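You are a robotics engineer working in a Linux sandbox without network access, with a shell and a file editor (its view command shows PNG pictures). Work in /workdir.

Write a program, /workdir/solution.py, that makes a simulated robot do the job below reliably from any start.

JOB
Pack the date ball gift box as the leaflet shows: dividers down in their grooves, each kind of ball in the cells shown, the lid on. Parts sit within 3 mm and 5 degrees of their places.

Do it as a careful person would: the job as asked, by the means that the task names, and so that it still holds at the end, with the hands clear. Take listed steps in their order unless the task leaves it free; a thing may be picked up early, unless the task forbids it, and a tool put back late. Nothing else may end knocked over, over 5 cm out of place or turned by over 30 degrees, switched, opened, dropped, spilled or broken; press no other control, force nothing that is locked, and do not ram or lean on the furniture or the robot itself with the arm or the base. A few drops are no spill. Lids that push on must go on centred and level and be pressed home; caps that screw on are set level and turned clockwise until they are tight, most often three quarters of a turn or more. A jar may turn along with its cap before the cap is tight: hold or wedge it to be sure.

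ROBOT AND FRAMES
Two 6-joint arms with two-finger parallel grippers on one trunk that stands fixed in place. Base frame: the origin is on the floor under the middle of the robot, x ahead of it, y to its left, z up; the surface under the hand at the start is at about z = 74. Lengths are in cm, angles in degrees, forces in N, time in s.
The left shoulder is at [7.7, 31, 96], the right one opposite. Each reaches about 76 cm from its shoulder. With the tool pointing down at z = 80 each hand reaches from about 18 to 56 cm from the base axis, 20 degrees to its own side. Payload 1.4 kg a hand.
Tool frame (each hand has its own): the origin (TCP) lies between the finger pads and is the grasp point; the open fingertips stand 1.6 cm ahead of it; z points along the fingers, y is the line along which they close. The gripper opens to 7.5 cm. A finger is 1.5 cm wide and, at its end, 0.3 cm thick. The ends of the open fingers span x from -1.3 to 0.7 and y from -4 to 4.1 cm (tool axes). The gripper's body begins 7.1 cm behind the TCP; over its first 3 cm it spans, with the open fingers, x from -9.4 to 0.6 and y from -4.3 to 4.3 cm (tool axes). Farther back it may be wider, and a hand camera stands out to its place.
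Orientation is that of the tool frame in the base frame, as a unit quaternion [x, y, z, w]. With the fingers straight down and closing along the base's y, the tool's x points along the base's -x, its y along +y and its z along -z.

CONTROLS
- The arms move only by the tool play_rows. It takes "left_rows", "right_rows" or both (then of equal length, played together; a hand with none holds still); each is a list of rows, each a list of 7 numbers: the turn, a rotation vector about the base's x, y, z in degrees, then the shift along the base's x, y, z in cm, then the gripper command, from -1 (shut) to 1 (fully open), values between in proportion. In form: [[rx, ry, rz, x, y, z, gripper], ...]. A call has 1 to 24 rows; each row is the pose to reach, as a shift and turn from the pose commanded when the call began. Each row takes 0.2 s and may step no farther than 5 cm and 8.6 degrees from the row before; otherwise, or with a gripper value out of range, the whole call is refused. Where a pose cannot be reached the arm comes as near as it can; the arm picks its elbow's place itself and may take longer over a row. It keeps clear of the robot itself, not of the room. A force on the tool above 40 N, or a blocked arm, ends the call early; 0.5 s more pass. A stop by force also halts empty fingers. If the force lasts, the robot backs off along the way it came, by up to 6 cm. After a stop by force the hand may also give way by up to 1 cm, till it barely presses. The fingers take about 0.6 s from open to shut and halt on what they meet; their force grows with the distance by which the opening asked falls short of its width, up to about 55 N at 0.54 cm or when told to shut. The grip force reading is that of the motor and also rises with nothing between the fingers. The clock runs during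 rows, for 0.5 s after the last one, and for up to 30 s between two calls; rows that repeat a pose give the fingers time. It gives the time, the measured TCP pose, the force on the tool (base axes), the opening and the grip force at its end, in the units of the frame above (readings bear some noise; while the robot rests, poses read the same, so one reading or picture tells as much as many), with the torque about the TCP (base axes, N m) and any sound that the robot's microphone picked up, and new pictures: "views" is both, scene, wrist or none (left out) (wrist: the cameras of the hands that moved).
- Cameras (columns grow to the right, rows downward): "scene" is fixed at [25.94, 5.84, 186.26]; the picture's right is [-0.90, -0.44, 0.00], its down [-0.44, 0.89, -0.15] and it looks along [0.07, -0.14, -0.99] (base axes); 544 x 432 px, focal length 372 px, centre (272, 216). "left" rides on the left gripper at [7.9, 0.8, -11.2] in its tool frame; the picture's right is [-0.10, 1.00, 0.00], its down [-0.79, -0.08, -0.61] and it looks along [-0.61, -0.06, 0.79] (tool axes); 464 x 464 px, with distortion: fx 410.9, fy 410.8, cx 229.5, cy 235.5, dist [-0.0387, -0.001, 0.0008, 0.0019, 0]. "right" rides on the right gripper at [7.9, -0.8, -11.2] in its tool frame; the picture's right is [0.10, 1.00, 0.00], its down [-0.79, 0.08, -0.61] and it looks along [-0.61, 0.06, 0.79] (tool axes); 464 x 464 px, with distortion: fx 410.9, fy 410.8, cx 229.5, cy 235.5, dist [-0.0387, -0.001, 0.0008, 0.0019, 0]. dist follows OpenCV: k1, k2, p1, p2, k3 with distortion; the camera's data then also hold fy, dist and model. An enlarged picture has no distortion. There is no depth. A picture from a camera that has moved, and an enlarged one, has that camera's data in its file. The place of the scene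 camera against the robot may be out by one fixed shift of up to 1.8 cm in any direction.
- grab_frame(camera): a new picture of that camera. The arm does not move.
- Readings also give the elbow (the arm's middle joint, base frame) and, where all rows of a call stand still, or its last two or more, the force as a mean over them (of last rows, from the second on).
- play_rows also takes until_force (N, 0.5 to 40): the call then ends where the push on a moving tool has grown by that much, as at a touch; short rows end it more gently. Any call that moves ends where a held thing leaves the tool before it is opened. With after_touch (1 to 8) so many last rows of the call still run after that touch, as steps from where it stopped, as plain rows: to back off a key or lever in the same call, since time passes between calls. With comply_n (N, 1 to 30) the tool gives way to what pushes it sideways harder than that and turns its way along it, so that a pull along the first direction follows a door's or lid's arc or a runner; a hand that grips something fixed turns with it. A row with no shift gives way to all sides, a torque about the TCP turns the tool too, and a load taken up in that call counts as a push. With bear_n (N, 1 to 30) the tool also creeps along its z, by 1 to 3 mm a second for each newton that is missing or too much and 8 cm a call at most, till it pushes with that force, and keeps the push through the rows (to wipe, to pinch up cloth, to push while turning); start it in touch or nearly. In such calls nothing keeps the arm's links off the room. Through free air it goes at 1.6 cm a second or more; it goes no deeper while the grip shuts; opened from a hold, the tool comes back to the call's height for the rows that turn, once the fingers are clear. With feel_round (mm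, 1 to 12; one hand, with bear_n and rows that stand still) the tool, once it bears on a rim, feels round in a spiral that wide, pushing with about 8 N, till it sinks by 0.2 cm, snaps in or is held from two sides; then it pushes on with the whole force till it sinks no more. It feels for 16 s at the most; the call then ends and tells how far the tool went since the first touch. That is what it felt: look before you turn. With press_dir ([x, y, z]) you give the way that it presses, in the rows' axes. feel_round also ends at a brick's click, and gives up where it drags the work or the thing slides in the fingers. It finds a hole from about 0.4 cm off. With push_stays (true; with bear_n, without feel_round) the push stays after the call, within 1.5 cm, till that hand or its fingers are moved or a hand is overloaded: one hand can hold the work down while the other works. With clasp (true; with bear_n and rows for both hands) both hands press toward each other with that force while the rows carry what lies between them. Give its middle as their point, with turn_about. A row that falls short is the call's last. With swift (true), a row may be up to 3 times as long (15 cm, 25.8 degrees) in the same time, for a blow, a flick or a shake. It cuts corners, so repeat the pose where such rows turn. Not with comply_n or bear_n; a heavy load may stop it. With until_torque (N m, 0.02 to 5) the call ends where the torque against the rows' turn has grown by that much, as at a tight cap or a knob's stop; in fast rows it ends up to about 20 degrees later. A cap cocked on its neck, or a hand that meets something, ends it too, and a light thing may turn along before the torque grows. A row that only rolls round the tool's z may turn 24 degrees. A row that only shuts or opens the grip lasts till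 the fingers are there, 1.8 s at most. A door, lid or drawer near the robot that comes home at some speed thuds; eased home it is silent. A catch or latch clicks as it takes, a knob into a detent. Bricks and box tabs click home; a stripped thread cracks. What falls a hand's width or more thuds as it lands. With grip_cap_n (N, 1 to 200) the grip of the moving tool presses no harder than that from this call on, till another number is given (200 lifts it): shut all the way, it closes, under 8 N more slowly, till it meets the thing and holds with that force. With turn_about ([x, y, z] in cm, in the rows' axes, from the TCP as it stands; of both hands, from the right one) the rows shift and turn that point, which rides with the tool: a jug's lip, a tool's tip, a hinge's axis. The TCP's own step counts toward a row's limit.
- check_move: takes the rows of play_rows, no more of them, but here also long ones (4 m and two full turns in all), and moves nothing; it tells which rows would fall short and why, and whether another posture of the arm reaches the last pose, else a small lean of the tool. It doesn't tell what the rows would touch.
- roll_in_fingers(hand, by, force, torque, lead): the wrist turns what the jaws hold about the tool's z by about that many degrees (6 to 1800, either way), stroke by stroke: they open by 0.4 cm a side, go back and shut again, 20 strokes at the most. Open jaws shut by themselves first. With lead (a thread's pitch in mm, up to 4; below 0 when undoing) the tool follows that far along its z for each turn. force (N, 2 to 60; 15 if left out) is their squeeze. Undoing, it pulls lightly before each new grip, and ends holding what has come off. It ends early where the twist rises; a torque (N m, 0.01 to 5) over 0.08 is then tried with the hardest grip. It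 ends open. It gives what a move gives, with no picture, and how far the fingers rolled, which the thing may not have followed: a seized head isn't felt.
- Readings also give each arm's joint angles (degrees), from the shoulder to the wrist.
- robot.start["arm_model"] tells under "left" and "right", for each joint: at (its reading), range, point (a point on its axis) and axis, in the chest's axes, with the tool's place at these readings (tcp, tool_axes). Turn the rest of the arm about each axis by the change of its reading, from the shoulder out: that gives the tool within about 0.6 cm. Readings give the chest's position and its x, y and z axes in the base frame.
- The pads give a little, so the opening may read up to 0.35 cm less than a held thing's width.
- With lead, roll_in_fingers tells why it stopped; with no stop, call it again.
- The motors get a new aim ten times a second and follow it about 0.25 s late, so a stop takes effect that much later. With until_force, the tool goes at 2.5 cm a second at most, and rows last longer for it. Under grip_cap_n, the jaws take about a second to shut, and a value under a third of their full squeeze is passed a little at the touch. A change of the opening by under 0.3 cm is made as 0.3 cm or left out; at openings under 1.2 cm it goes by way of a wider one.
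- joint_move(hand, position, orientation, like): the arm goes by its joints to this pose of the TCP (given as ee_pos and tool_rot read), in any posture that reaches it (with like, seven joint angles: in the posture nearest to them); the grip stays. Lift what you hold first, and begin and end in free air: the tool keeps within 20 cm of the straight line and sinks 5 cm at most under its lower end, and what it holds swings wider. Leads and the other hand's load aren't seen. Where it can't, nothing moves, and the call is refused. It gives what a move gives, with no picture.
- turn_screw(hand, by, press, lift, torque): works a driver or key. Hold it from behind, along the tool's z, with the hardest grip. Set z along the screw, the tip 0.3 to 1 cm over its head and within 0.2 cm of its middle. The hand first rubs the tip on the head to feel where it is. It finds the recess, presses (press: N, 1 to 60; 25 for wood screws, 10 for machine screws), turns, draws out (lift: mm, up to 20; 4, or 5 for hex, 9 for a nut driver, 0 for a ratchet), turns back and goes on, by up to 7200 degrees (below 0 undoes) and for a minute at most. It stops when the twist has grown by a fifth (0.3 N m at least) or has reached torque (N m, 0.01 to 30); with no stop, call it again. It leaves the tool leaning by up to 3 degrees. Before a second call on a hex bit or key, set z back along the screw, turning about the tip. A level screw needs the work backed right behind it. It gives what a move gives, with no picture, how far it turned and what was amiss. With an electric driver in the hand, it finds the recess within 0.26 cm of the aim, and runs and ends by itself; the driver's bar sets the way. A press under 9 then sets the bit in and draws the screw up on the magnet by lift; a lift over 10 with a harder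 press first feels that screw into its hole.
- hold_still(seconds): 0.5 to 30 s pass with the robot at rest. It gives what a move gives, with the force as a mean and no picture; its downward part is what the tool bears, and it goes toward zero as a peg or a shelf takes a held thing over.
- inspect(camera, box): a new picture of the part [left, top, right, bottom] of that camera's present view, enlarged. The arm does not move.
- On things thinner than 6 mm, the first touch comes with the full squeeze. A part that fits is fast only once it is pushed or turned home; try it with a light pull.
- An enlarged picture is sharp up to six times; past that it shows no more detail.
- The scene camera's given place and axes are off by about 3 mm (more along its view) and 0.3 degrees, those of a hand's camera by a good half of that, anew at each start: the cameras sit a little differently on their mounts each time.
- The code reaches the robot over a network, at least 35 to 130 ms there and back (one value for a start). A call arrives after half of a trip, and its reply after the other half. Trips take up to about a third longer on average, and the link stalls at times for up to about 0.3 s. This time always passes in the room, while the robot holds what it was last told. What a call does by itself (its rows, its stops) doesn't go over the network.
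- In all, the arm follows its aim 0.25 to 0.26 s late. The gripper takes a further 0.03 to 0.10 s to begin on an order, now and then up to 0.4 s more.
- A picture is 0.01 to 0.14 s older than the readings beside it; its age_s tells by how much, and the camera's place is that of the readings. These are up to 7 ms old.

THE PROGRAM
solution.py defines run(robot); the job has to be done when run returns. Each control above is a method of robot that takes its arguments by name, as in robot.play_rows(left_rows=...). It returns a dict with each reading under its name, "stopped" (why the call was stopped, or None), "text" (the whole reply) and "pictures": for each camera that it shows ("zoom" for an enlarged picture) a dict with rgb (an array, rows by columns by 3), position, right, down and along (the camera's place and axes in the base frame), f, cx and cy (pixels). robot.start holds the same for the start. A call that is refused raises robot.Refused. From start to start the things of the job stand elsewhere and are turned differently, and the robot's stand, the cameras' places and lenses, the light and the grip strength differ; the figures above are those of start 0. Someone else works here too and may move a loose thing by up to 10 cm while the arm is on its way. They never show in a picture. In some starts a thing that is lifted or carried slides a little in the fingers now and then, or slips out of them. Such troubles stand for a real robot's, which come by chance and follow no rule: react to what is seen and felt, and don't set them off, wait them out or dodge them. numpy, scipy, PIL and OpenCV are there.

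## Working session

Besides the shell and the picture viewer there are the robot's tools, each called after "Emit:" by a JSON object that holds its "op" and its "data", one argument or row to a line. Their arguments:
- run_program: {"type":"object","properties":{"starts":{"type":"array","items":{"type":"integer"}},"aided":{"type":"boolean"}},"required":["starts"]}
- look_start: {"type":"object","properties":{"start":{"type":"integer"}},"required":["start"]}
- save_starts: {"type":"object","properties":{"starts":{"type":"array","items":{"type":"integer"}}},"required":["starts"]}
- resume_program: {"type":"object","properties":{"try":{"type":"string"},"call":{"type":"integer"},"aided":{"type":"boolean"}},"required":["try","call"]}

Start 0 reads:
t: 0.0
left_ee_pos: [27.11, 44.96, 99.41]
left_tool_rot: [-0.004, 1.0, 0.004, 0.0]
left_ft_force: [0.3, -0.9, -0.7]
left_moment: [0.04, 0.02, 0.01]
left_grip_width: 7.5
left_finger_force: 0.0
left_joint angles: [-30.2, 5.0, 0.0, 96.2, 78.6, 90.5, -29.8]
left_elbow: [9.7, 32.21, 122.31]
right_ee_pos: [31.12, -11.87, 99.18]
right_tool_rot: [-0.002, 1.0, 0.006, 0.001]
right_ft_force: [-0.2, -0.4, 0.7]
right_moment: [0.04, -0.01, -0.01]
right_grip_width: 7.5
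right_finger_force: 0.0
right_joint angles: [31.3, 16.0, 0.0, 83.6, 79.9, 89.5, 31.1]
right_elbow: [13.9, -25.21, 121.4]
chest position: [-0.01, 0.0, 95.99]
chest axes: [[1.0, 0.0, 0.0], [0.0, 1.0, 0.0], [0.0, 0.0, 1.0]]
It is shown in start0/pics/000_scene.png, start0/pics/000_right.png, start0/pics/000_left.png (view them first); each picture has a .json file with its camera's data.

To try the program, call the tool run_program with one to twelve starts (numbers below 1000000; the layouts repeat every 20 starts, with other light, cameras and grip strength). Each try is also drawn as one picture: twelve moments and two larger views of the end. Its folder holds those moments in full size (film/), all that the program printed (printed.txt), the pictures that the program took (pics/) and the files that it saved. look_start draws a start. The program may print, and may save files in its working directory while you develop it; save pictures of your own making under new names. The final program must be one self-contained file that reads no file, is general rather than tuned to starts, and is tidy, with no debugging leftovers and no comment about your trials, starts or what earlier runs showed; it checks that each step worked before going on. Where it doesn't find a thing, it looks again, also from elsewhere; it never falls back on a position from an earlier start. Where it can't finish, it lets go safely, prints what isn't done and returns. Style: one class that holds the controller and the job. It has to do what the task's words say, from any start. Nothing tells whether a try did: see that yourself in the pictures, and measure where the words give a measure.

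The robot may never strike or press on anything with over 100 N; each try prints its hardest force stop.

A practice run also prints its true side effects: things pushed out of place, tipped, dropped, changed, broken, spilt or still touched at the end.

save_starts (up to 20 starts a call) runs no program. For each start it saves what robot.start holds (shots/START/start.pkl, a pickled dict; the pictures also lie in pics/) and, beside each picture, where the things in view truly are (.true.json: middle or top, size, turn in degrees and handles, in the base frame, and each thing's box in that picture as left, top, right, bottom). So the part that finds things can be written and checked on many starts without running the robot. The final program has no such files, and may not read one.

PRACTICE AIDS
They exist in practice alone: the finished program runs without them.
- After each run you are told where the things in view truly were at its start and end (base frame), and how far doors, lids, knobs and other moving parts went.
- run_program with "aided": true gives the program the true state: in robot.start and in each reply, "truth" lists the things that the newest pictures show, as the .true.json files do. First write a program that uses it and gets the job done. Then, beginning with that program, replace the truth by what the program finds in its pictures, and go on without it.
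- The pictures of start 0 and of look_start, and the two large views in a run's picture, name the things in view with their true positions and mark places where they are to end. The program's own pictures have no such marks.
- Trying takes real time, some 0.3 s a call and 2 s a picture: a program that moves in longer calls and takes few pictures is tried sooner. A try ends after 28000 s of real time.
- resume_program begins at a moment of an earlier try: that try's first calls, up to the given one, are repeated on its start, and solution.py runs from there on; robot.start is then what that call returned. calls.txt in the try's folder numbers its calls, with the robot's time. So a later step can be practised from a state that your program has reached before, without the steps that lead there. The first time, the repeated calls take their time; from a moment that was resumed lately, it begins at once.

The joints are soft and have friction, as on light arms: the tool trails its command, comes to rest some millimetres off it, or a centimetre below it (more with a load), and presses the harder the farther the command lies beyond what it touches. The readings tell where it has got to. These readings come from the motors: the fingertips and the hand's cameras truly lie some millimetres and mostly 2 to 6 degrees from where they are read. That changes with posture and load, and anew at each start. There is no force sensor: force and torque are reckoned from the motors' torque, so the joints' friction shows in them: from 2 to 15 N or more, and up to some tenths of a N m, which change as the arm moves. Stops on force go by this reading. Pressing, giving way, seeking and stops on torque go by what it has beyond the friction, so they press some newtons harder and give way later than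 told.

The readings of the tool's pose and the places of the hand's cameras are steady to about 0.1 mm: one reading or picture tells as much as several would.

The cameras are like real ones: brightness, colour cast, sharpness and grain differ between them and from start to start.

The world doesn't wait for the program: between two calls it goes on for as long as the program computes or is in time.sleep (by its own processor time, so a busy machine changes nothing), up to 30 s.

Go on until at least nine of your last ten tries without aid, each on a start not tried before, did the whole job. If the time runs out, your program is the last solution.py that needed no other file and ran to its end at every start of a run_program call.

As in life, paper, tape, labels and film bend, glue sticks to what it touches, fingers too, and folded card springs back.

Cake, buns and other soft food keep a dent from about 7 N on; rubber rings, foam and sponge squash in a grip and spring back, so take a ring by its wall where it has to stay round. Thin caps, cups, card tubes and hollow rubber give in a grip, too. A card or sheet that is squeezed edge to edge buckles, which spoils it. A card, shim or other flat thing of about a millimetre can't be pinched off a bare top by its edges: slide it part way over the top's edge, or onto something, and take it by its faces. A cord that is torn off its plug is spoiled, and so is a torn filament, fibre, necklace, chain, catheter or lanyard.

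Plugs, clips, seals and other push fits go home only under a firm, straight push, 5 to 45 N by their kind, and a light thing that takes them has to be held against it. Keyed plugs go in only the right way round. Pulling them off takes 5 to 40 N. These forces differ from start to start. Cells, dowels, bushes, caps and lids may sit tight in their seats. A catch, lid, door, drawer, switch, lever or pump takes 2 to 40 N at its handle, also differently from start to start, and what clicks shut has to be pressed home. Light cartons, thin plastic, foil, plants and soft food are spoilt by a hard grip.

```bash
cd /workdir; ls -laR . | head -50; cat start0/pics/*.json; nproc; python3 -V; pip list 2>/dev/null
```

```text
.:
total 16
drwxr-xr-x  4 agent agent 4096 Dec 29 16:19 .
drwxr-xr-x 22 root  root  4096 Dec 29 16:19 ..
drwxr-xr-x  2 agent agent 4096 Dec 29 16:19 pics
drwxr-xr-x  3 agent agent 4096 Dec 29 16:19 start0

./pics:
total 8
drwxr-xr-x 2 agent agent 4096 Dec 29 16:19 .
drwxr-xr-x 4 agent agent 4096 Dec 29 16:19 ..

./start0:
total 12
drwxr-xr-x 3 agent agent 4096 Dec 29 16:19 .
drwxr-xr-x 4 agent agent 4096 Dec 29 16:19 ..
drwxr-xr-x 2 agent agent 4096 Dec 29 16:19 pics

./start0/pics:
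total 904
drwxr-xr-x 2 agent agent   4096 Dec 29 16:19 .
drwxr-xr-x 3 agent agent   4096 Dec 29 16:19 ..
-rw-r--r-- 1 agent agent    275 Jan  1  1970 000_left.json
-rw-r--r-- 1 agent agent 221906 Jan  1  1970 000_left.png
-rw-r--r-- 1 agent agent    274 Jan  1  1970 000_right.json
-rw-r--r-- 1 agent agent 280683 Jan  1  1970 000_right.png
-rw-r--r-- 1 agent agent    195 Jan  1  1970 000_scene.json
-rw-r--r-- 1 agent agent 396297 Jan  1  1970 000_scene.png
{"position": [19.17, 45.58, 110.66], "right": [0.0912, 0.9958, 0.0103], "down": [0.7876, -0.0785, 0.6112], "along": [0.6094, -0.0476, -0.7914], "f": 410.9, "cx": 229.5, "cy": 235.5, "fy": 410.8, "dist": [-0.0387, -0.001, 0.0008, 0.0019, 0], "model": "radial", "age_s": 0.024}{"position": [23.17, -12.8, 110.44], "right": [-0.1005, 0.9949, 0.0129], "down": [0.7851, 0.0712, 0.6152], "along": [0.6112, 0.0719, -0.7883], "f": 410.9, "cx": 229.5, "cy": 235.5, "fy": 410.8, "dist": [-0.0387, -0.001, 0.0008, 0.0019, 0], "model": "radial", "age_s": 0.025}{"position": [25.94, 5.84, 186.26], "right": [-0.8956, -0.4449, 0.0], "down": [-0.4398, 0.8852, -0.1517], "along": [0.0675, -0.1359, -0.9884], "f": 371.9, "cx": 272.0, "cy": 216.0, "age_s": 0.03}2
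Python 3.13.15
```

View /workdir/start0/pics/000_scene.png

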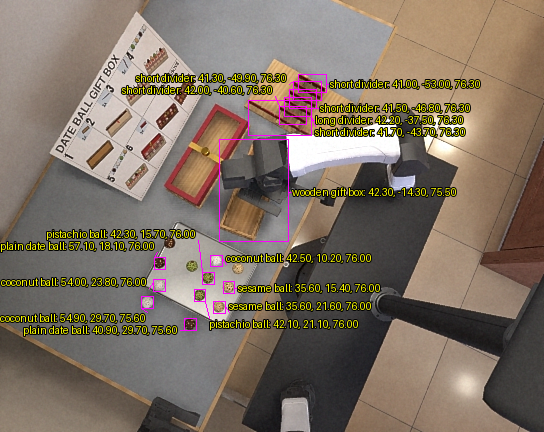

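View /workdir/start0/pics/000_right.png

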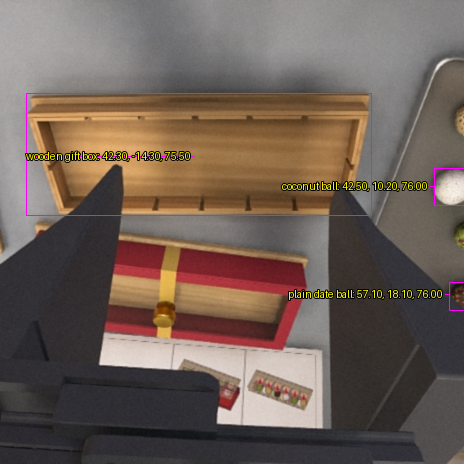

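View /workdir/start0/pics/000_left.png

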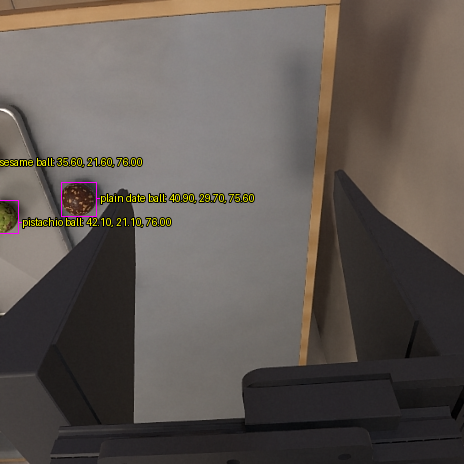

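Emit:
{"op": "save_starts", "data": {
  "starts": [0,1,2,3,4,5,6,7,8,9,10,11,12,13,14,15,16,17,18,19]
}}

```text
shots/0: start.pkl, pics/000_scene.true.json, pics/000_right.true.json, pics/000_left.true.json
shots/1: start.pkl, pics/000_scene.true.json, pics/000_right.true.json, pics/000_left.true.json
shots/2: start.pkl, pics/000_scene.true.json, pics/000_right.true.json, pics/000_left.true.json
shots/3: start.pkl, pics/000_scene.true.json, pics/000_right.true.json, pics/000_left.true.json
shots/4: start.pkl, pics/000_scene.true.json, pics/000_right.true.json, pics/000_left.true.json
shots/5: start.pkl, pics/000_scene.true.json, pics/000_right.true.json, pics/000_left.true.json
shots/6: start.pkl, pics/000_scene.true.json, pics/000_right.true.json, pics/000_left.true.json
shots/7: start.pkl, pics/000_scene.true.json, pics/000_right.true.json, pics/000_left.true.json
shots/8: start.pkl, pics/000_scene.true.json, pics/000_right.true.json, pics/000_left.true.json
shots/9: start.pkl, pics/000_scene.true.json, pics/000_right.true.json, pics/000_left.true.json
shots/10: start.pkl, pics/000_scene.true.json, pics/000_right.true.json, pics/000_left.true.json
shots/11: start.pkl, pics/000_scene.true.json, pics/000_right.true.json, pics/000_left.true.json
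shots/12: start.pkl, pics/000_scene.true.json, pics/000_right.true.json, pics/000_left.true.json
shots/13: start.pkl, pics/000_scene.true.json, pics/000_right.true.json, pics/000_left.true.json
shots/14: start.pkl, pics/000_scene.true.json, pics/000_right.true.json, pics/000_left.true.json
shots/15: start.pkl, pics/000_scene.true.json, pics/000_right.true.json, pics/000_left.true.json
shots/16: start.pkl, pics/000_scene.true.json, pics/000_right.true.json, pics/000_left.true.json
shots/17: start.pkl, pics/000_scene.true.json, pics/000_right.true.json, pics/000_left.true.json
shots/18: start.pkl, pics/000_scene.true.json, pics/000_right.true.json, pics/000_left.true.json
shots/19: start.pkl, pics/000_scene.true.json, pics/000_right.true.json, pics/000_left.true.json
```

Emit:
{"op": "look_start", "data": {
  "start": 1
}}

```text
t: 0.0
left_ee_pos: [34.67, 19.89, 96.25]
left_tool_rot: [0.004, 1.0, -0.011, 0.016]
left_ft_force: [0.7, 0.2, -0.6]
left_moment: [-0.04, -0.01, 0.03]
left_grip_width: 7.5
left_finger_force: 0.1
left_joint angles: [16.7, 14.3, 0.0, 92.1, 71.5, 89.3, 16.3]
left_elbow: [14.2, 27.49, 121.59]
right_ee_pos: [25.69, -9.1, 100.67]
right_tool_rot: [-0.003, 1.0, 0.01, 0.003]
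right_ft_force: [0.4, 0.3, -0.6]
right_moment: [0.01, 0.01, -0.01]
right_grip_width: 7.5
right_finger_force: 0.0
right_joint angles: [40.6, 9.6, 0.0, 88.1, 81.4, 89.2, 40.4]
right_elbow: [10.89, -25.81, 122.0]
chest position: [-0.01, 0.0, 96.0]
chest axes: [[1.0, 0.0004, 0.0], [-0.0004, 1.0, 0.0], [0.0, 0.0, 1.0]]
pictures: runs/002_start1/pics/000_scene.png, runs/002_start1/pics/000_right.png, runs/002_start1/pics/000_left.png
```

```bash
cd /workdir; ls shots/0 shots/0/pics; cat shots/0/pics/000_scene.true.json; echo; python3 -c "
import pickle
d=pickle.load(open('shots/0/start.pkl','rb'))
for k,v in d.items():
    if k=='pictures':
        for c,p in v.items():
            print(c,{a:(b if a!='rgb' else b.shape) for a,b in p.items()})
    else: print(k,':',v)
"; python3 -c "import numpy,scipy,cv2,PIL;print(numpy.__version__,scipy.__version__,cv2.__version__,PIL.__version__)"; free -g
```

```text
shots/0:
pics
start.pkl

shots/0/pics:
000_left.json
000_left.png
000_left.true.json
000_right.json
000_right.png
000_right.true.json
000_scene.json
000_scene.png
000_scene.true.json
{"time_s": 0.0, "things": [{"name": "wooden gift box", "centre": [42.3, -14.3, 75.5], "size": [30.0, 11.6, 3.0], "yaw": -84.0, "tilt": 0, "foot_top_z": [74.0, 77.0], "box": [219, 139, 288, 241]}, {"name": "long divider", "centre": [42.2, -37.5, 76.3], "size": [28.0, 0.3, 2.2], "yaw": -4.0, "tilt": 0, "foot_top_z": [75.2, 77.4], "box": [248, 100, 311, 135]}, {"name": "short divider", "centre": [42.0, -40.6, 76.3], "size": [9.6, 0.3, 2.2], "yaw": -4.0, "tilt": 0, "foot_top_z": [75.2, 77.4], "box": [279, 106, 306, 124]}, {"name": "short divider", "centre": [41.7, -43.7, 76.3], "size": [9.6, 0.3, 2.2], "yaw": -4.0, "tilt": 0, "foot_top_z": [75.2, 77.4], "box": [284, 97, 311, 116]}, {"name": "short divider",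 "centre": [41.5, -46.8, 76.3], "size": [9.6, 0.3, 2.2], "yaw": -4.0, "tilt": 0, "foot_top_z": [75.2, 77.4], "box": [289, 89, 316, 108]}, {"name": "short divider", "centre": [41.3, -49.9, 76.3], "size": [9.6, 0.3, 2.2], "yaw": -4.0, "tilt": 0, "foot_top_z": [75.2, 77.4], "box": [293, 81, 321, 100]}, {"name": "short divider", "centre": [41.0, -53.0, 76.3], "size": [9.6, 0.3, 2.2], "yaw": -4.0, "tilt": 0, "foot_top_z": [75.2, 77.4], "box": [298, 74, 326, 92]}, {"name": "coconut ball", "centre": [54.0, 23.8, 76.0], "size": [3.4, 3.3, 3.2], "yaw": -134.0, "tilt": 0, "foot_top_z": [74.4, 77.6], "box": [153, 279, 165, 291]}, {"name": "plain date ball", "centre": [57.1, 18.1, 76.0], "size": [3.4, 3.3, 3.2], "yaw": 174.0, "tilt": 0, "foot_top_z": [74.4, 77.6], "box": [154, 257, 165, 269]}, {"name": "sesame ball", "centre": [35.6, 21.6, 76.0], "size": [3.4, 3.3, 3.2], "yaw": -72.0, "tilt": 0, "foot_top_z": [74.4, 77.6], "box": [213, 301, 225, 313]}, {"name": "pistachio ball", "centre": [42.1, 21.1, 76.0], "size": [3.4, 3.3, 3.2], "yaw": -6.0, "tilt": 0, "foot_top_z": [74.4, 77.6], "box": [194, 289, 205, 301]}, {"name": "coconut ball", "centre": [54.9, 29.7, 75.6], "size": [3.4, 3.3, 3.2], "yaw": 33.0, "tilt": 0, "foot_top_z": [74.0, 77.2], "box": [141, 296, 153, 308]}, {"name": "plain date ball", "centre": [40.9, 29.7, 75.6], "size": [3.4, 3.3, 3.2], "yaw": 136.0, "tilt": 0, "foot_top_z": [74.0, 77.2], "box": [184, 318, 196, 330]}, {"name": "sesame ball", "centre": [35.6, 15.4, 76.0], "size": [3.4, 3.3, 3.2], "yaw": 110.0, "tilt": 0, "foot_top_z": [74.4, 77.6], "box": [223, 281, 234, 293]}, {"name": "pistachio ball", "centre": [42.3, 15.7, 76.0], "size": [3.4, 3.3, 3.2], "yaw": -67.0, "tilt": 0, "foot_top_z": [74.4, 77.6], "box": [202, 272, 214, 284]}, {"name": "coconut ball", "centre":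 [42.5, 10.2, 76.0], "size": [3.4, 3.3, 3.2], "yaw": -76.0, "tilt": 0, "foot_top_z": [74.4, 77.6], "box": [210, 255, 222, 266]}]}
stopped : None
text : t: 0.0
left_ee_pos: [27.11, 44.96, 99.41]
left_tool_rot: [-0.004, 1.0, 0.004, 0.0]
left_ft_force: [0.3, -0.9, -0.7]
left_moment: [0.04, 0.02, 0.01]
left_grip_width: 7.5
left_finger_force: 0.0
left_joint angles: [-30.2, 5.0, 0.0, 96.2, 78.6, 90.5, -29.8]
left_elbow: [9.7, 32.21, 122.31]
right_ee_pos: [31.12, -11.87, 99.18]
right_tool_rot: [-0.002, 1.0, 0.006, 0.001]
right_ft_force: [-0.2, -0.4, 0.7]
right_moment: [0.04, -0.01, -0.01]
right_grip_width: 7.5
right_finger_force: 0.0
right_joint angles: [31.3, 16.0, 0.0, 83.6, 79.9, 89.5, 31.1]
right_elbow: [13.9, -25.21, 121.4]
chest position: [-0.01, 0.0, 95.99]
chest axes: [[1.0, 0.0, 0.0], [0.0, 1.0, 0.0], [0.0, 0.0, 1.0]]
t : 0.0
left_ee_pos : [27.11, 44.96, 99.41]
left_tool_rot : [-0.004, 1.0, 0.004, 0.0]
left_ft_force : [0.3, -0.9, -0.7]
left_moment : [0.04, 0.02, 0.01]
left_grip_width : 7.5
left_finger_force : 0.0
left_joint angles : [-30.2, 5.0, 0.0, 96.2, 78.6, 90.5, -29.8]
left_elbow : [9.7, 32.21, 122.31]
right_ee_pos : [31.12, -11.87, 99.18]
right_tool_rot : [-0.002, 1.0, 0.006, 0.001]
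right_ft_force : [-0.2, -0.4, 0.7]
right_moment : [0.04, -0.01, -0.01]
right_grip_width : 7.5
right_finger_force : 0.0
right_joint angles : [31.3, 16.0, 0.0, 83.6, 79.9, 89.5, 31.1]
right_elbow : [13.9, -25.21, 121.4]
chest position : [-0.01, 0.0, 95.99]
chest axes : [[1.0, 0.0, 0.0], [0.0, 1.0, 0.0], [0.0, 0.0, 1.0]]
scene {'position': array([ 25.94,   5.84, 186.26]), 'right': array([-0.8956, -0.4449,  0.    ]), 'down': array([-0.4398,  0.8852, -0.1517]), 'along': array([ 0.0675, -0.1359, -0.9884]), 'f': 371.9, 'cx': 272.0, 'cy': 216.0, 'age_s': 0.03, 'rgb': (432, 544, 3)}
right {'position': array([ 23.17, -12.8 , 110.44]), 'right': array([-0.1005,  0.9949,  0.0129]), 'down': array([0.7851, 0.0712, 0.6152]), 'along': array([ 0.6112,  0.0719, -0.7883]), 'f': 410.9, 'cx': 229.5, 'cy': 235.5, 'fy': 410.8, 'dist': array([-0.0387, -0.001 ,  0.0008,  0.0019,  0.    ]), 'model': 'radial', 'age_s': 0.025, 'rgb': (464, 464, 3)}
left {'position': array([ 19.17,  45.58, 110.66]), 'right': array([0.0912, 0.9958, 0.0103]), 'down': array([ 0.7876, -0.0785,  0.6112]), 'along': array([ 0.6094, -0.0476, -0.7914]), 'f': 410.9, 'cx': 229.5, 'cy': 235.5, 'fy': 410.8, 'dist': array([-0.0387, -0.001 ,  0.0008,  0.0019,  0.    ]), 'model': 'radial', 'age_s': 0.024, 'rgb': (464, 464, 3)}
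arm_model : {'left': {'at': [-30.17, 5.0, 0.0, 96.18, 78.59, 90.48, -29.76], 'range': [[-148.0, 173.0], [-88.0, 118.0], [0.0, 0.0], [2.0, 175.0], [-88.0, 88.0], [2.0, 178.0], [-118.0, 118.0]], 'point': [[6.0, 30.0, -4.09], [7.73, 31.0, 0.0], [7.73, 31.0, 0.0], [9.72, 32.16, 26.3], [31.5, 44.82, 27.44], [34.94, 46.82, 20.05], [31.53, 44.87, 16.51]], 'axis': [[0.0, 0.0, -1.0], [-0.5025, 0.8646, 0.0], [0.0, 0.0, 0.0], [-0.5025, 0.8646, 0.0], [-0.5025, 0.8646, 0.0], [0.8646, 0.5025, 0.004], [0.0008, -0.0093, 1.0]], 'slides': [False, False, False, False, False, False, False], 'tcp': [27.12, 44.96, 3.41], 'tool_axes': [[-1.0, -0.0072, 0.0007], [-0.0072, 0.9999, 0.0093], [-0.0008, 0.0093, -1.0]]}, 'right': {'at': [31.34, 16.02, 0.0, 83.56, 79.94, 89.45, 31.12], 'range': [[-148.0, 173.0], [-88.0, 118.0], [0.0, 0.0], [2.0, 175.0], [-88.0, 88.0], [2.0, 178.0], [-118.0, 118.0]], 'point': [[6.0, -30.0, -4.09], [7.71, -28.96, 0.0], [7.71, -28.96, 0.0], [13.93, -25.17, 25.38], [35.41, -12.08, 27.21], [38.84, -10.0, 19.85], [35.48, -12.01, 16.28]], 'axis': [[0.0, 0.0, 1.0], [-0.5202, 0.8541, 0.0], [0.0, 0.0, 0.0], [-0.5202, 0.8541, 0.0], [-0.5202, 0.8541, 0.0], [-0.854, -0.5202, -0.0084], [0.0023, 0.0125, -0.9999]], 'slides': [False, False, False, False, False, False, False], 'tcp': [31.11, -11.86, 3.18], 'tool_axes': [[-1.0, -0.004, -0.0023], [-0.004, 0.9999, 0.0125], [0.0023, 0.0125, -0.9999]]}}
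2.3.5 1.16.1 4.12.0 12.3.0
               total        used        free      shared  buff/cache   available
Mem:               3           0           3           0           0           3
Swap:              0           0           0
```

```bash
cd /workdir; mkdir -p v; python3 -c "
from PIL import Image
for g in range(0,20,6):
    W=Image.new('RGB',(544*3,432*2))
    for i in range(6):
        if g+i<20: W.paste(Image.open(f'shots/{g+i}/pics/000_scene.png'),(544*(i%3),432*(i//3)))
    W.save(f'v/scenes{g}.png')
"
```

```text
(no output)
```

View /workdir/v/scenes0.png

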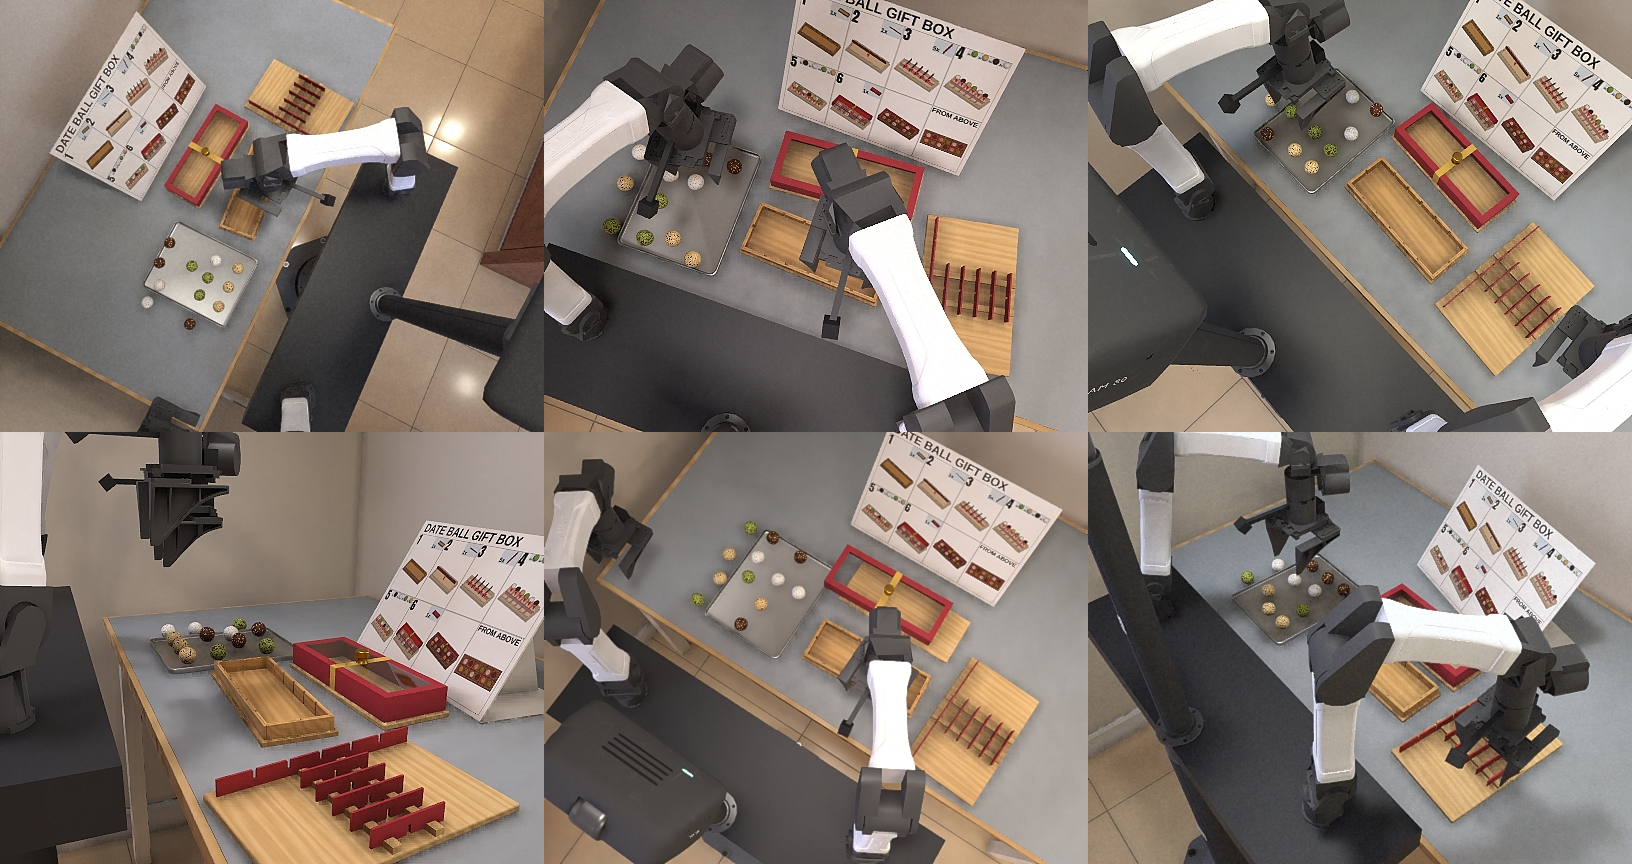

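View /workdir/v/scenes6.png

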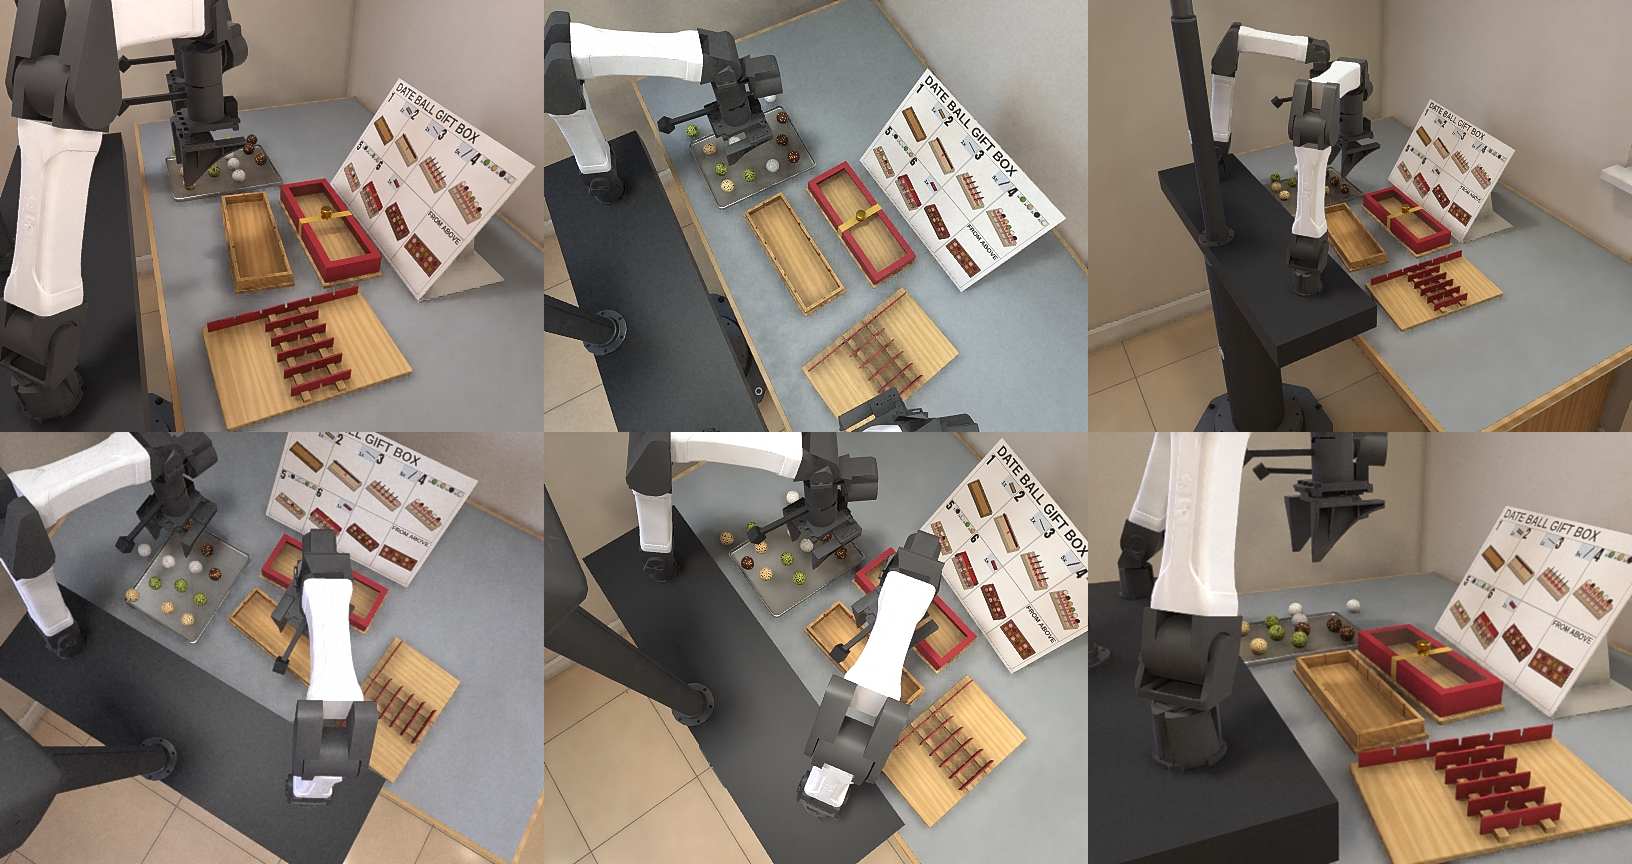

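View /workdir/v/scenes12.png

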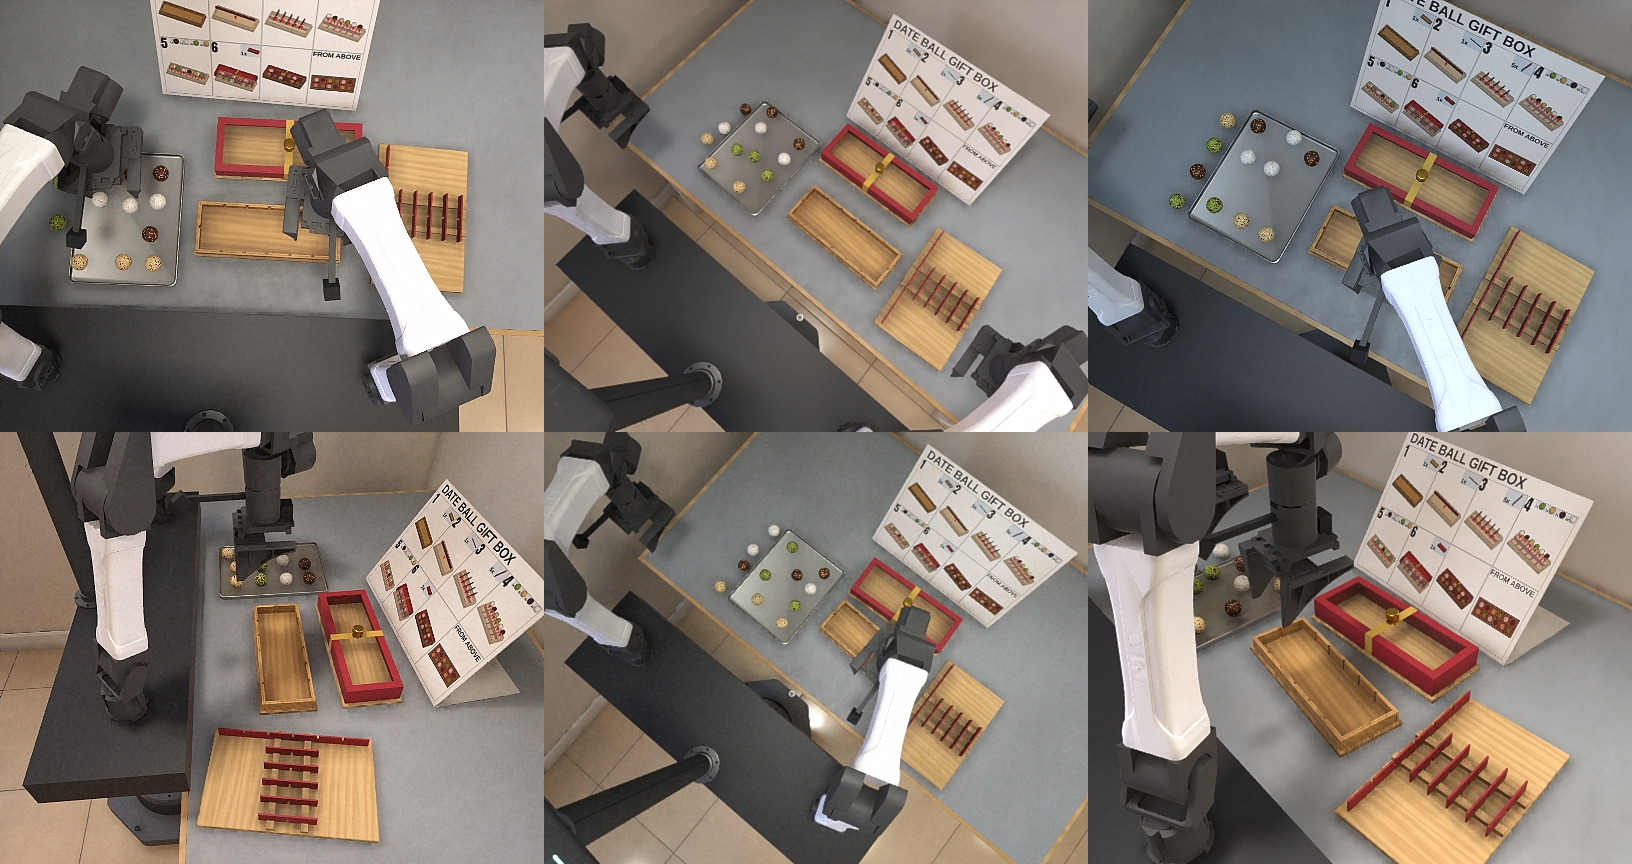

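```bash
cd /workdir; python3 -c "
import json,pickle,numpy as np
for s in range(20):
    T={}
    for c in ['scene','left','right']:
        for t in json.load(open(f'shots/{s}/pics/000_{c}.true.json'))['things']:
            T[(t['name'],tuple(t['centre']))]=t
    d=pickle.load(open(f'shots/{s}/start.pkl','rb'))
    p=d['pictures']['scene']
    print(s,'cam',p['position'],round(p['f']),p['rgb'].shape,'L',d['left_ee_pos'],'R',d['right_ee_pos'],'chest',d['chest position'])
    b=[t['centre'] for t in T.values() if 'ball' in t['name']]
    print('    balls',len(b),np.min(b,0),np.max(b,0))
    n=0
    for t in T.values():
        if 'ball' not in t['name']:
            if t['name']=='short divider':
                n+=1
                if n>1: continue
            print('   ',t['name'],t['centre'],t['size'],t['yaw'],t.get('handles',''))
"
```

```text
0 cam [ 25.94   5.84 186.26] 372 (432, 544, 3) L [27.11, 44.96, 99.41] R [31.12, -11.87, 99.18] chest [-0.01, 0.0, 95.99]
    balls 9 [35.6 10.2 75.6] [57.1 29.7 76. ]
    wooden gift box [42.3, -14.3, 75.5] [30.0, 11.6, 3.0] -84.0 
    long divider [42.2, -37.5, 76.3] [28.0, 0.3, 2.2] -4.0 
    short divider [42.0, -40.6, 76.3] [9.6, 0.3, 2.2] -4.0 
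1 cam [ 12.57  -9.75 178.74] 520 (432, 544, 3) L [34.67, 19.89, 96.25] R [25.69, -9.1, 100.67] chest [-0.01, 0.0, 96.0]
    balls 9 [23.  19.9 75.6] [43.9 39.6 76. ]
    wooden gift box [32.6, -3.3, 75.5] [30.0, 11.6, 3.0] -93.0 
    long divider [33.5, -26.8, 76.3] [28.0, 0.3, 2.2] 10.0 
    short divider [34.0, -29.9, 76.3] [9.6, 0.3, 2.2] 10.0 
2 cam [  8.47 -15.51 175.98] 466 (432, 544, 3) L [29.56, 26.2, 100.16] R [30.03, -39.32, 95.78] chest [-0.01, -0.0, 96.0]
    balls 9 [28.7 24.4 75.6] [50.5 44.9 76. ]
    wooden gift box [38.0, 0.7, 75.5] [30.0, 11.6, 3.0] -94.0 
    long divider [43.4, -20.3, 76.3] [28.0, 0.3, 2.2] -5.0 
    short divider [43.2, -23.4, 76.3] [9.6, 0.3, 2.2] -5.0 
3 cam [ 11.52 -88.07 109.29] 557 (432, 544, 3) L [31.16, 11.8, 96.07] R [25.52, -9.46, 102.24] chest [0.0, 0.01, 96.0]
    balls 9 [35.6 14.7 75.6] [55.3 34.3 76. ]
    wooden gift box [43.1, -8.7, 75.5] [30.0, 11.6, 3.0] -93.0 
    long divider [40.8, -32.7, 76.3] [28.0, 0.3, 2.2] 8.0 
    short divider [41.2, -35.8, 76.3] [9.6, 0.3, 2.2] 8.0 
4 cam [  6.47 -17.61 214.27] 590 (432, 544, 3) L [25.6, 47.15, 95.79] R [30.45, -13.78, 96.03] chest [-0.01, 0.02, 96.0]
    balls 9 [33.3 14.4 75.6] [57.2 34.5 76. ]
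    wooden gift box [41.4, -9.7, 75.5] [30.0, 11.6, 3.0] -87.0 
    long divider [42.7, -30.7, 76.3] [28.0, 0.3, 2.2] -4.0 
    short divider [42.5, -33.8, 76.3] [9.6, 0.3, 2.2] -4.0 
5 cam [-19.99 -69.78 177.07] 594 (432, 544, 3) L [30.67, 13.74, 98.58] R [27.74, -43.89, 95.72] chest [0.0, 0.02, 96.02]
    balls 9 [30.6 23.4 75.6] [52.1 39.1 76. ]
    wooden gift box [39.7, -4.9, 75.5] [30.0, 11.6, 3.0] -90.0 
    long divider [42.1, -26.6, 76.3] [28.0, 0.3, 2.2] -5.0 
    short divider [41.9, -29.7, 76.3] [9.6, 0.3, 2.2] -5.0 
6 cam [ 21.87 -66.69 135.52] 443 (432, 544, 3) L [29.59, 26.16, 95.85] R [27.31, -0.47, 98.39] chest [0.02, 0.01, 96.0]
    balls 9 [30.6 29.4 75.6] [52.  48.8 76. ]
    wooden gift box [40.5, 5.2, 75.5] [30.0, 11.6, 3.0] -96.0 
    long divider [40.5, -17.0, 76.3] [28.0, 0.3, 2.2] 1.0 
    short divider [40.6, -20.1, 76.3] [9.6, 0.3, 2.2] 1.0 
7 cam [ 27.55 -30.56 176.76] 439 (432, 544, 3) L [32.89, 22.28, 95.96] R [29.02, -41.42, 95.64] chest [-0.01, -0.01, 96.0]
    balls 9 [28.6 24.2 75.6] [52.2 44.9 76. ]
    wooden gift box [37.7, 1.3, 75.5] [30.0, 11.6, 3.0] -86.0 
    long divider [42.3, -22.6, 76.3] [28.0, 0.3, 2.2] 10.0 
    short divider [42.8, -25.6, 76.3] [9.6, 0.3, 2.2] 10.0 
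8 cam [ -38.25 -125.27  171.95] 594 (432, 544, 3) L [29.92, 14.88, 99.47] R [25.96, -8.1, 102.04] chest [-0.0, -0.0, 96.0]
    balls 9 [25.6 25.2 75.6] [45.7 39.9 76. ]
    wooden gift box [32.2, -3.3, 75.5] [30.0, 11.6, 3.0] -98.0 
    long divider [39.7, -27.1, 76.3] [28.0, 0.3, 2.2] -5.0 
    short divider [39.5, -30.2, 76.3] [9.6, 0.3, 2.2] -5.0 
9 cam [  9.91 -19.97 177.  ] 422 (432, 544, 3) L [34.53, 19.18, 96.04] R [30.59, -13.31, 95.99] chest [-0.0, -0.0, 96.01]
    balls 9 [23.8 20.2 75.6] [46.8 34.4 76. ]
    wooden gift box [34.0, -9.5, 75.5] [30.0, 11.6, 3.0] -99.0 
    long divider [33.9, -32.5, 76.3] [28.0, 0.3, 2.2] -7.0 
    short divider [33.5, -35.6, 76.3] [9.6, 0.3, 2.2] -7.0 
10 cam [  7.02 -26.75 176.4 ] 444 (432, 544, 3) L [31.46, 10.9, 96.03] R [30.88, -12.51, 96.03] chest [0.0, 0.02, 96.01]
    balls 9 [23.6 20.2 75.6] [43.9 34.8 76. ]
    wooden gift box [32.2, -11.1, 75.5] [30.0, 11.6, 3.0] -85.0 
    long divider [35.0, -30.7, 76.3] [28.0, 0.3, 2.2] 4.0 
    short divider [35.2, -33.8, 76.3] [9.6, 0.3, 2.2] 4.0 
11 cam [  1.83 -80.13 115.32] 553 (432, 544, 3) L [35.9, 17.45, 96.06] R [26.83, -5.97, 100.34] chest [0.02, 0.0, 95.99]
    balls 9 [25.1 19.2 75.6] [53.6 39.7 76. ]
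    wooden gift box [34.4, -5.8, 75.5] [30.0, 11.6, 3.0] -92.0 
    long divider [40.5, -27.3, 76.3] [28.0, 0.3, 2.2] -9.0 
    short divider [40.0, -30.3, 76.3] [9.6, 0.3, 2.2] -9.0 
12 cam [ 18.29  -8.78 180.41] 516 (432, 544, 3) L [35.55, 17.76, 95.98] R [28.77, -16.98, 99.2] chest [0.01, 0.01, 95.99]
    balls 9 [25.3 14.4 75.6] [44.1 34.8 76. ]
    wooden gift box [33.1, -8.7, 75.5] [30.0, 11.6, 3.0] -91.0 
    long divider [38.0, -32.3, 76.3] [28.0, 0.3, 2.2] -3.0 
    short divider [37.9, -35.4, 76.3] [9.6, 0.3, 2.2] -3.0 
13 cam [ 15.94 -15.24 180.35] 423 (432, 544, 3) L [21.66, 50.76, 96.04] R [29.22, -41.06, 95.59] chest [0.01, -0.02, 96.01]
    balls 9 [34.5 24.4 75.6] [57.  44.9 76. ]
    wooden gift box [42.1, -1.3, 75.5] [30.0, 11.6, 3.0] -90.0 
    long divider [44.8, -21.2, 76.3] [28.0, 0.3, 2.2] 4.0 
    short divider [45.0, -24.3, 76.3] [9.6, 0.3, 2.2] 4.0 
14 cam [ 18.89  -4.6  183.78] 544 (432, 544, 3) L [24.95, 59.46, 96.05] R [27.46, -2.31, 96.03] chest [-0.01, 0.02, 96.01]
    balls 9 [28.  29.8 75.6] [51.6 44.6 76. ]
    wooden gift box [37.6, 0.5, 75.5] [30.0, 11.6, 3.0] -88.0 
    long divider [41.2, -20.2, 76.3] [28.0, 0.3, 2.2] -3.0 
    short divider [41.1, -23.3, 76.3] [9.6, 0.3, 2.2] -3.0 
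15 cam [ 27.48 -77.   149.01] 452 (432, 544, 3) L [29.72, 15.21, 101.79] R [25.73, -9.26, 100.77] chest [-0.0, -0.0, 96.0]
    balls 9 [23.5 14.4 75.6] [43.9 34.7 76. ]
    wooden gift box [34.6, -10.8, 75.5] [30.0, 11.6, 3.0] -90.0 
    long divider [34.5, -32.7, 76.3] [28.0, 0.3, 2.2] -10.0 
    short divider [34.0, -35.7, 76.3] [9.6, 0.3, 2.2] -10.0 
16 cam [ 22.11 -12.92 183.47] 392 (432, 544, 3) L [27.32, 44.88, 95.79] R [34.88, -18.61, 96.01] chest [0.02, -0.0, 96.01]
    balls 9 [32.7  9.4 75.6] [55.3 29.9 76. ]
    wooden gift box [45.9, -14.5, 75.5] [30.0, 11.6, 3.0] -93.0 
    long divider [42.1, -35.1, 76.3] [28.0, 0.3, 2.2] 1.0 
    short divider [42.2, -38.2, 76.3] [9.6, 0.3, 2.2] 1.0 
17 cam [ -1.24 -68.21 140.54] 569 (432, 544, 3) L [31.25, 11.66, 96.04] R [30.66, -13.14, 96.01] chest [0.0, -0.01, 96.0]
    balls 9 [30.6 14.4 75.6] [51.9 34.8 76. ]
    wooden gift box [39.2, -11.5, 75.5] [30.0, 11.6, 3.0] -97.0 
    long divider [40.0, -32.5, 76.3] [28.0, 0.3, 2.2] 6.0 
    short divider [40.3, -35.5, 76.3] [9.6, 0.3, 2.2] 6.0 
18 cam [ 14.84 -31.18 178.09] 438 (432, 544, 3) L [30.74, 12.71, 100.53] R [30.39, -14.09, 95.99] chest [-0.0, -0.01, 95.99]
    balls 9 [23.9  9.4 75.6] [45.6 29.9 76. ]
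    wooden gift box [36.7, -14.6, 75.5] [30.0, 11.6, 3.0] -90.0 
    long divider [34.3, -37.5, 76.3] [28.0, 0.3, 2.2] -7.0 
    short divider [33.9, -40.5, 76.3] [9.6, 0.3, 2.2] -7.0 
19 cam [  1.51  42.96 209.89] 560 (432, 544, 3) L [25.77, 30.34, 95.98] R [27.25, -1.5, 99.1] chest [-0.03, -0.01, 96.01]
    balls 9 [25.6 32.4 75.6] [47.  49.9 76. ]
    wooden gift box [31.5, 6.9, 75.5] [30.0, 11.6, 3.0] -83.0 
    long divider [35.4, -16.5, 76.3] [28.0, 0.3, 2.2] 0.0 
    short divider [35.4, -19.6, 76.3] [9.6, 0.3, 2.2] 0.0 
```

```bash
cd /workdir; cat > solution.py <<'EOF'
import numpy as np, pickle, os, sys
from scipy.spatial.transform import Rotation as Rot
DOWN=Rot.from_quat([0,1,0,0])
def run(robot):
    print(os.getcwd(), os.listdir('.'), sys.version)
    print([m for m in dir(robot) if not m.startswith('_')])
    st=robot.start
    cmd={h:[np.array(st[h+'_ee_pos'],float),Rot.from_quat(st[h+'_tool_rot'])] for h in('left','right')}
    log=[]
    def go(h,p,R,g=1,views='none'):
        p0,R0=cmd[h]
        rv=(R*R0.inv()).as_rotvec(degrees=True); d=np.array(p)-p0
        n=int(max(np.linalg.norm(d)/3,np.linalg.norm(rv)/6))+1
        rows=[list(rv*k/n)+list(d*k/n)+[g] for k in range(1,n+1)]
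        rows+=[rows[-1]]*2
        r=robot.play_rows(**{h+'_rows':rows},views=views)
        cmd[h]=[np.array(p,float),R]
        print(h,p,'->',r['text'])
        log.append(r)
        return r
    go('right',[30,-45,100],DOWN)
    r=go('left',[28,45,100],DOWN,views='both')
    print(r.keys())
    for box in ([0,0,272,216],[136,0,408,216],[272,0,544,216]):
        log.append(robot.inspect(camera='scene',box=box))
    T={t['name']:t for t in st['truth']}
    print(st['truth'])
    b=T['wooden gift box']['centre']
    go('right',[b[0]+5,b[1],98],Rot.from_euler('y',-25,degrees=True)*DOWN,views='wrist')
    log.append(robot.inspect(camera='right',box=[0,0,464,464]))
    for box in ([60,60,260,260],[200,60,400,260],[60,200,260,400],[200,200,400,400]):
        log.append(robot.inspect(camera='right',box=box))
    go('right',[b[0]-3,b[1],88],DOWN,views='wrist')
    log.append(robot.inspect(camera='right',box=[0,0,464,464]))
    go('right',[b[0]+10,b[1],92],DOWN,views='wrist')
    go('right',[b[0],b[1],95],DOWN)
    d=T['long divider']['centre']
    go('right',[d[0]-3,d[1]-5,90],DOWN,views='wrist')
    go('right',[d[0],d[1]-5,90],Rot.from_euler('z',80,degrees=True)*DOWN,views='wrist')
    pickle.dump(log,open('log.pkl','wb'))
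EOF
```

```text
(no output)
```

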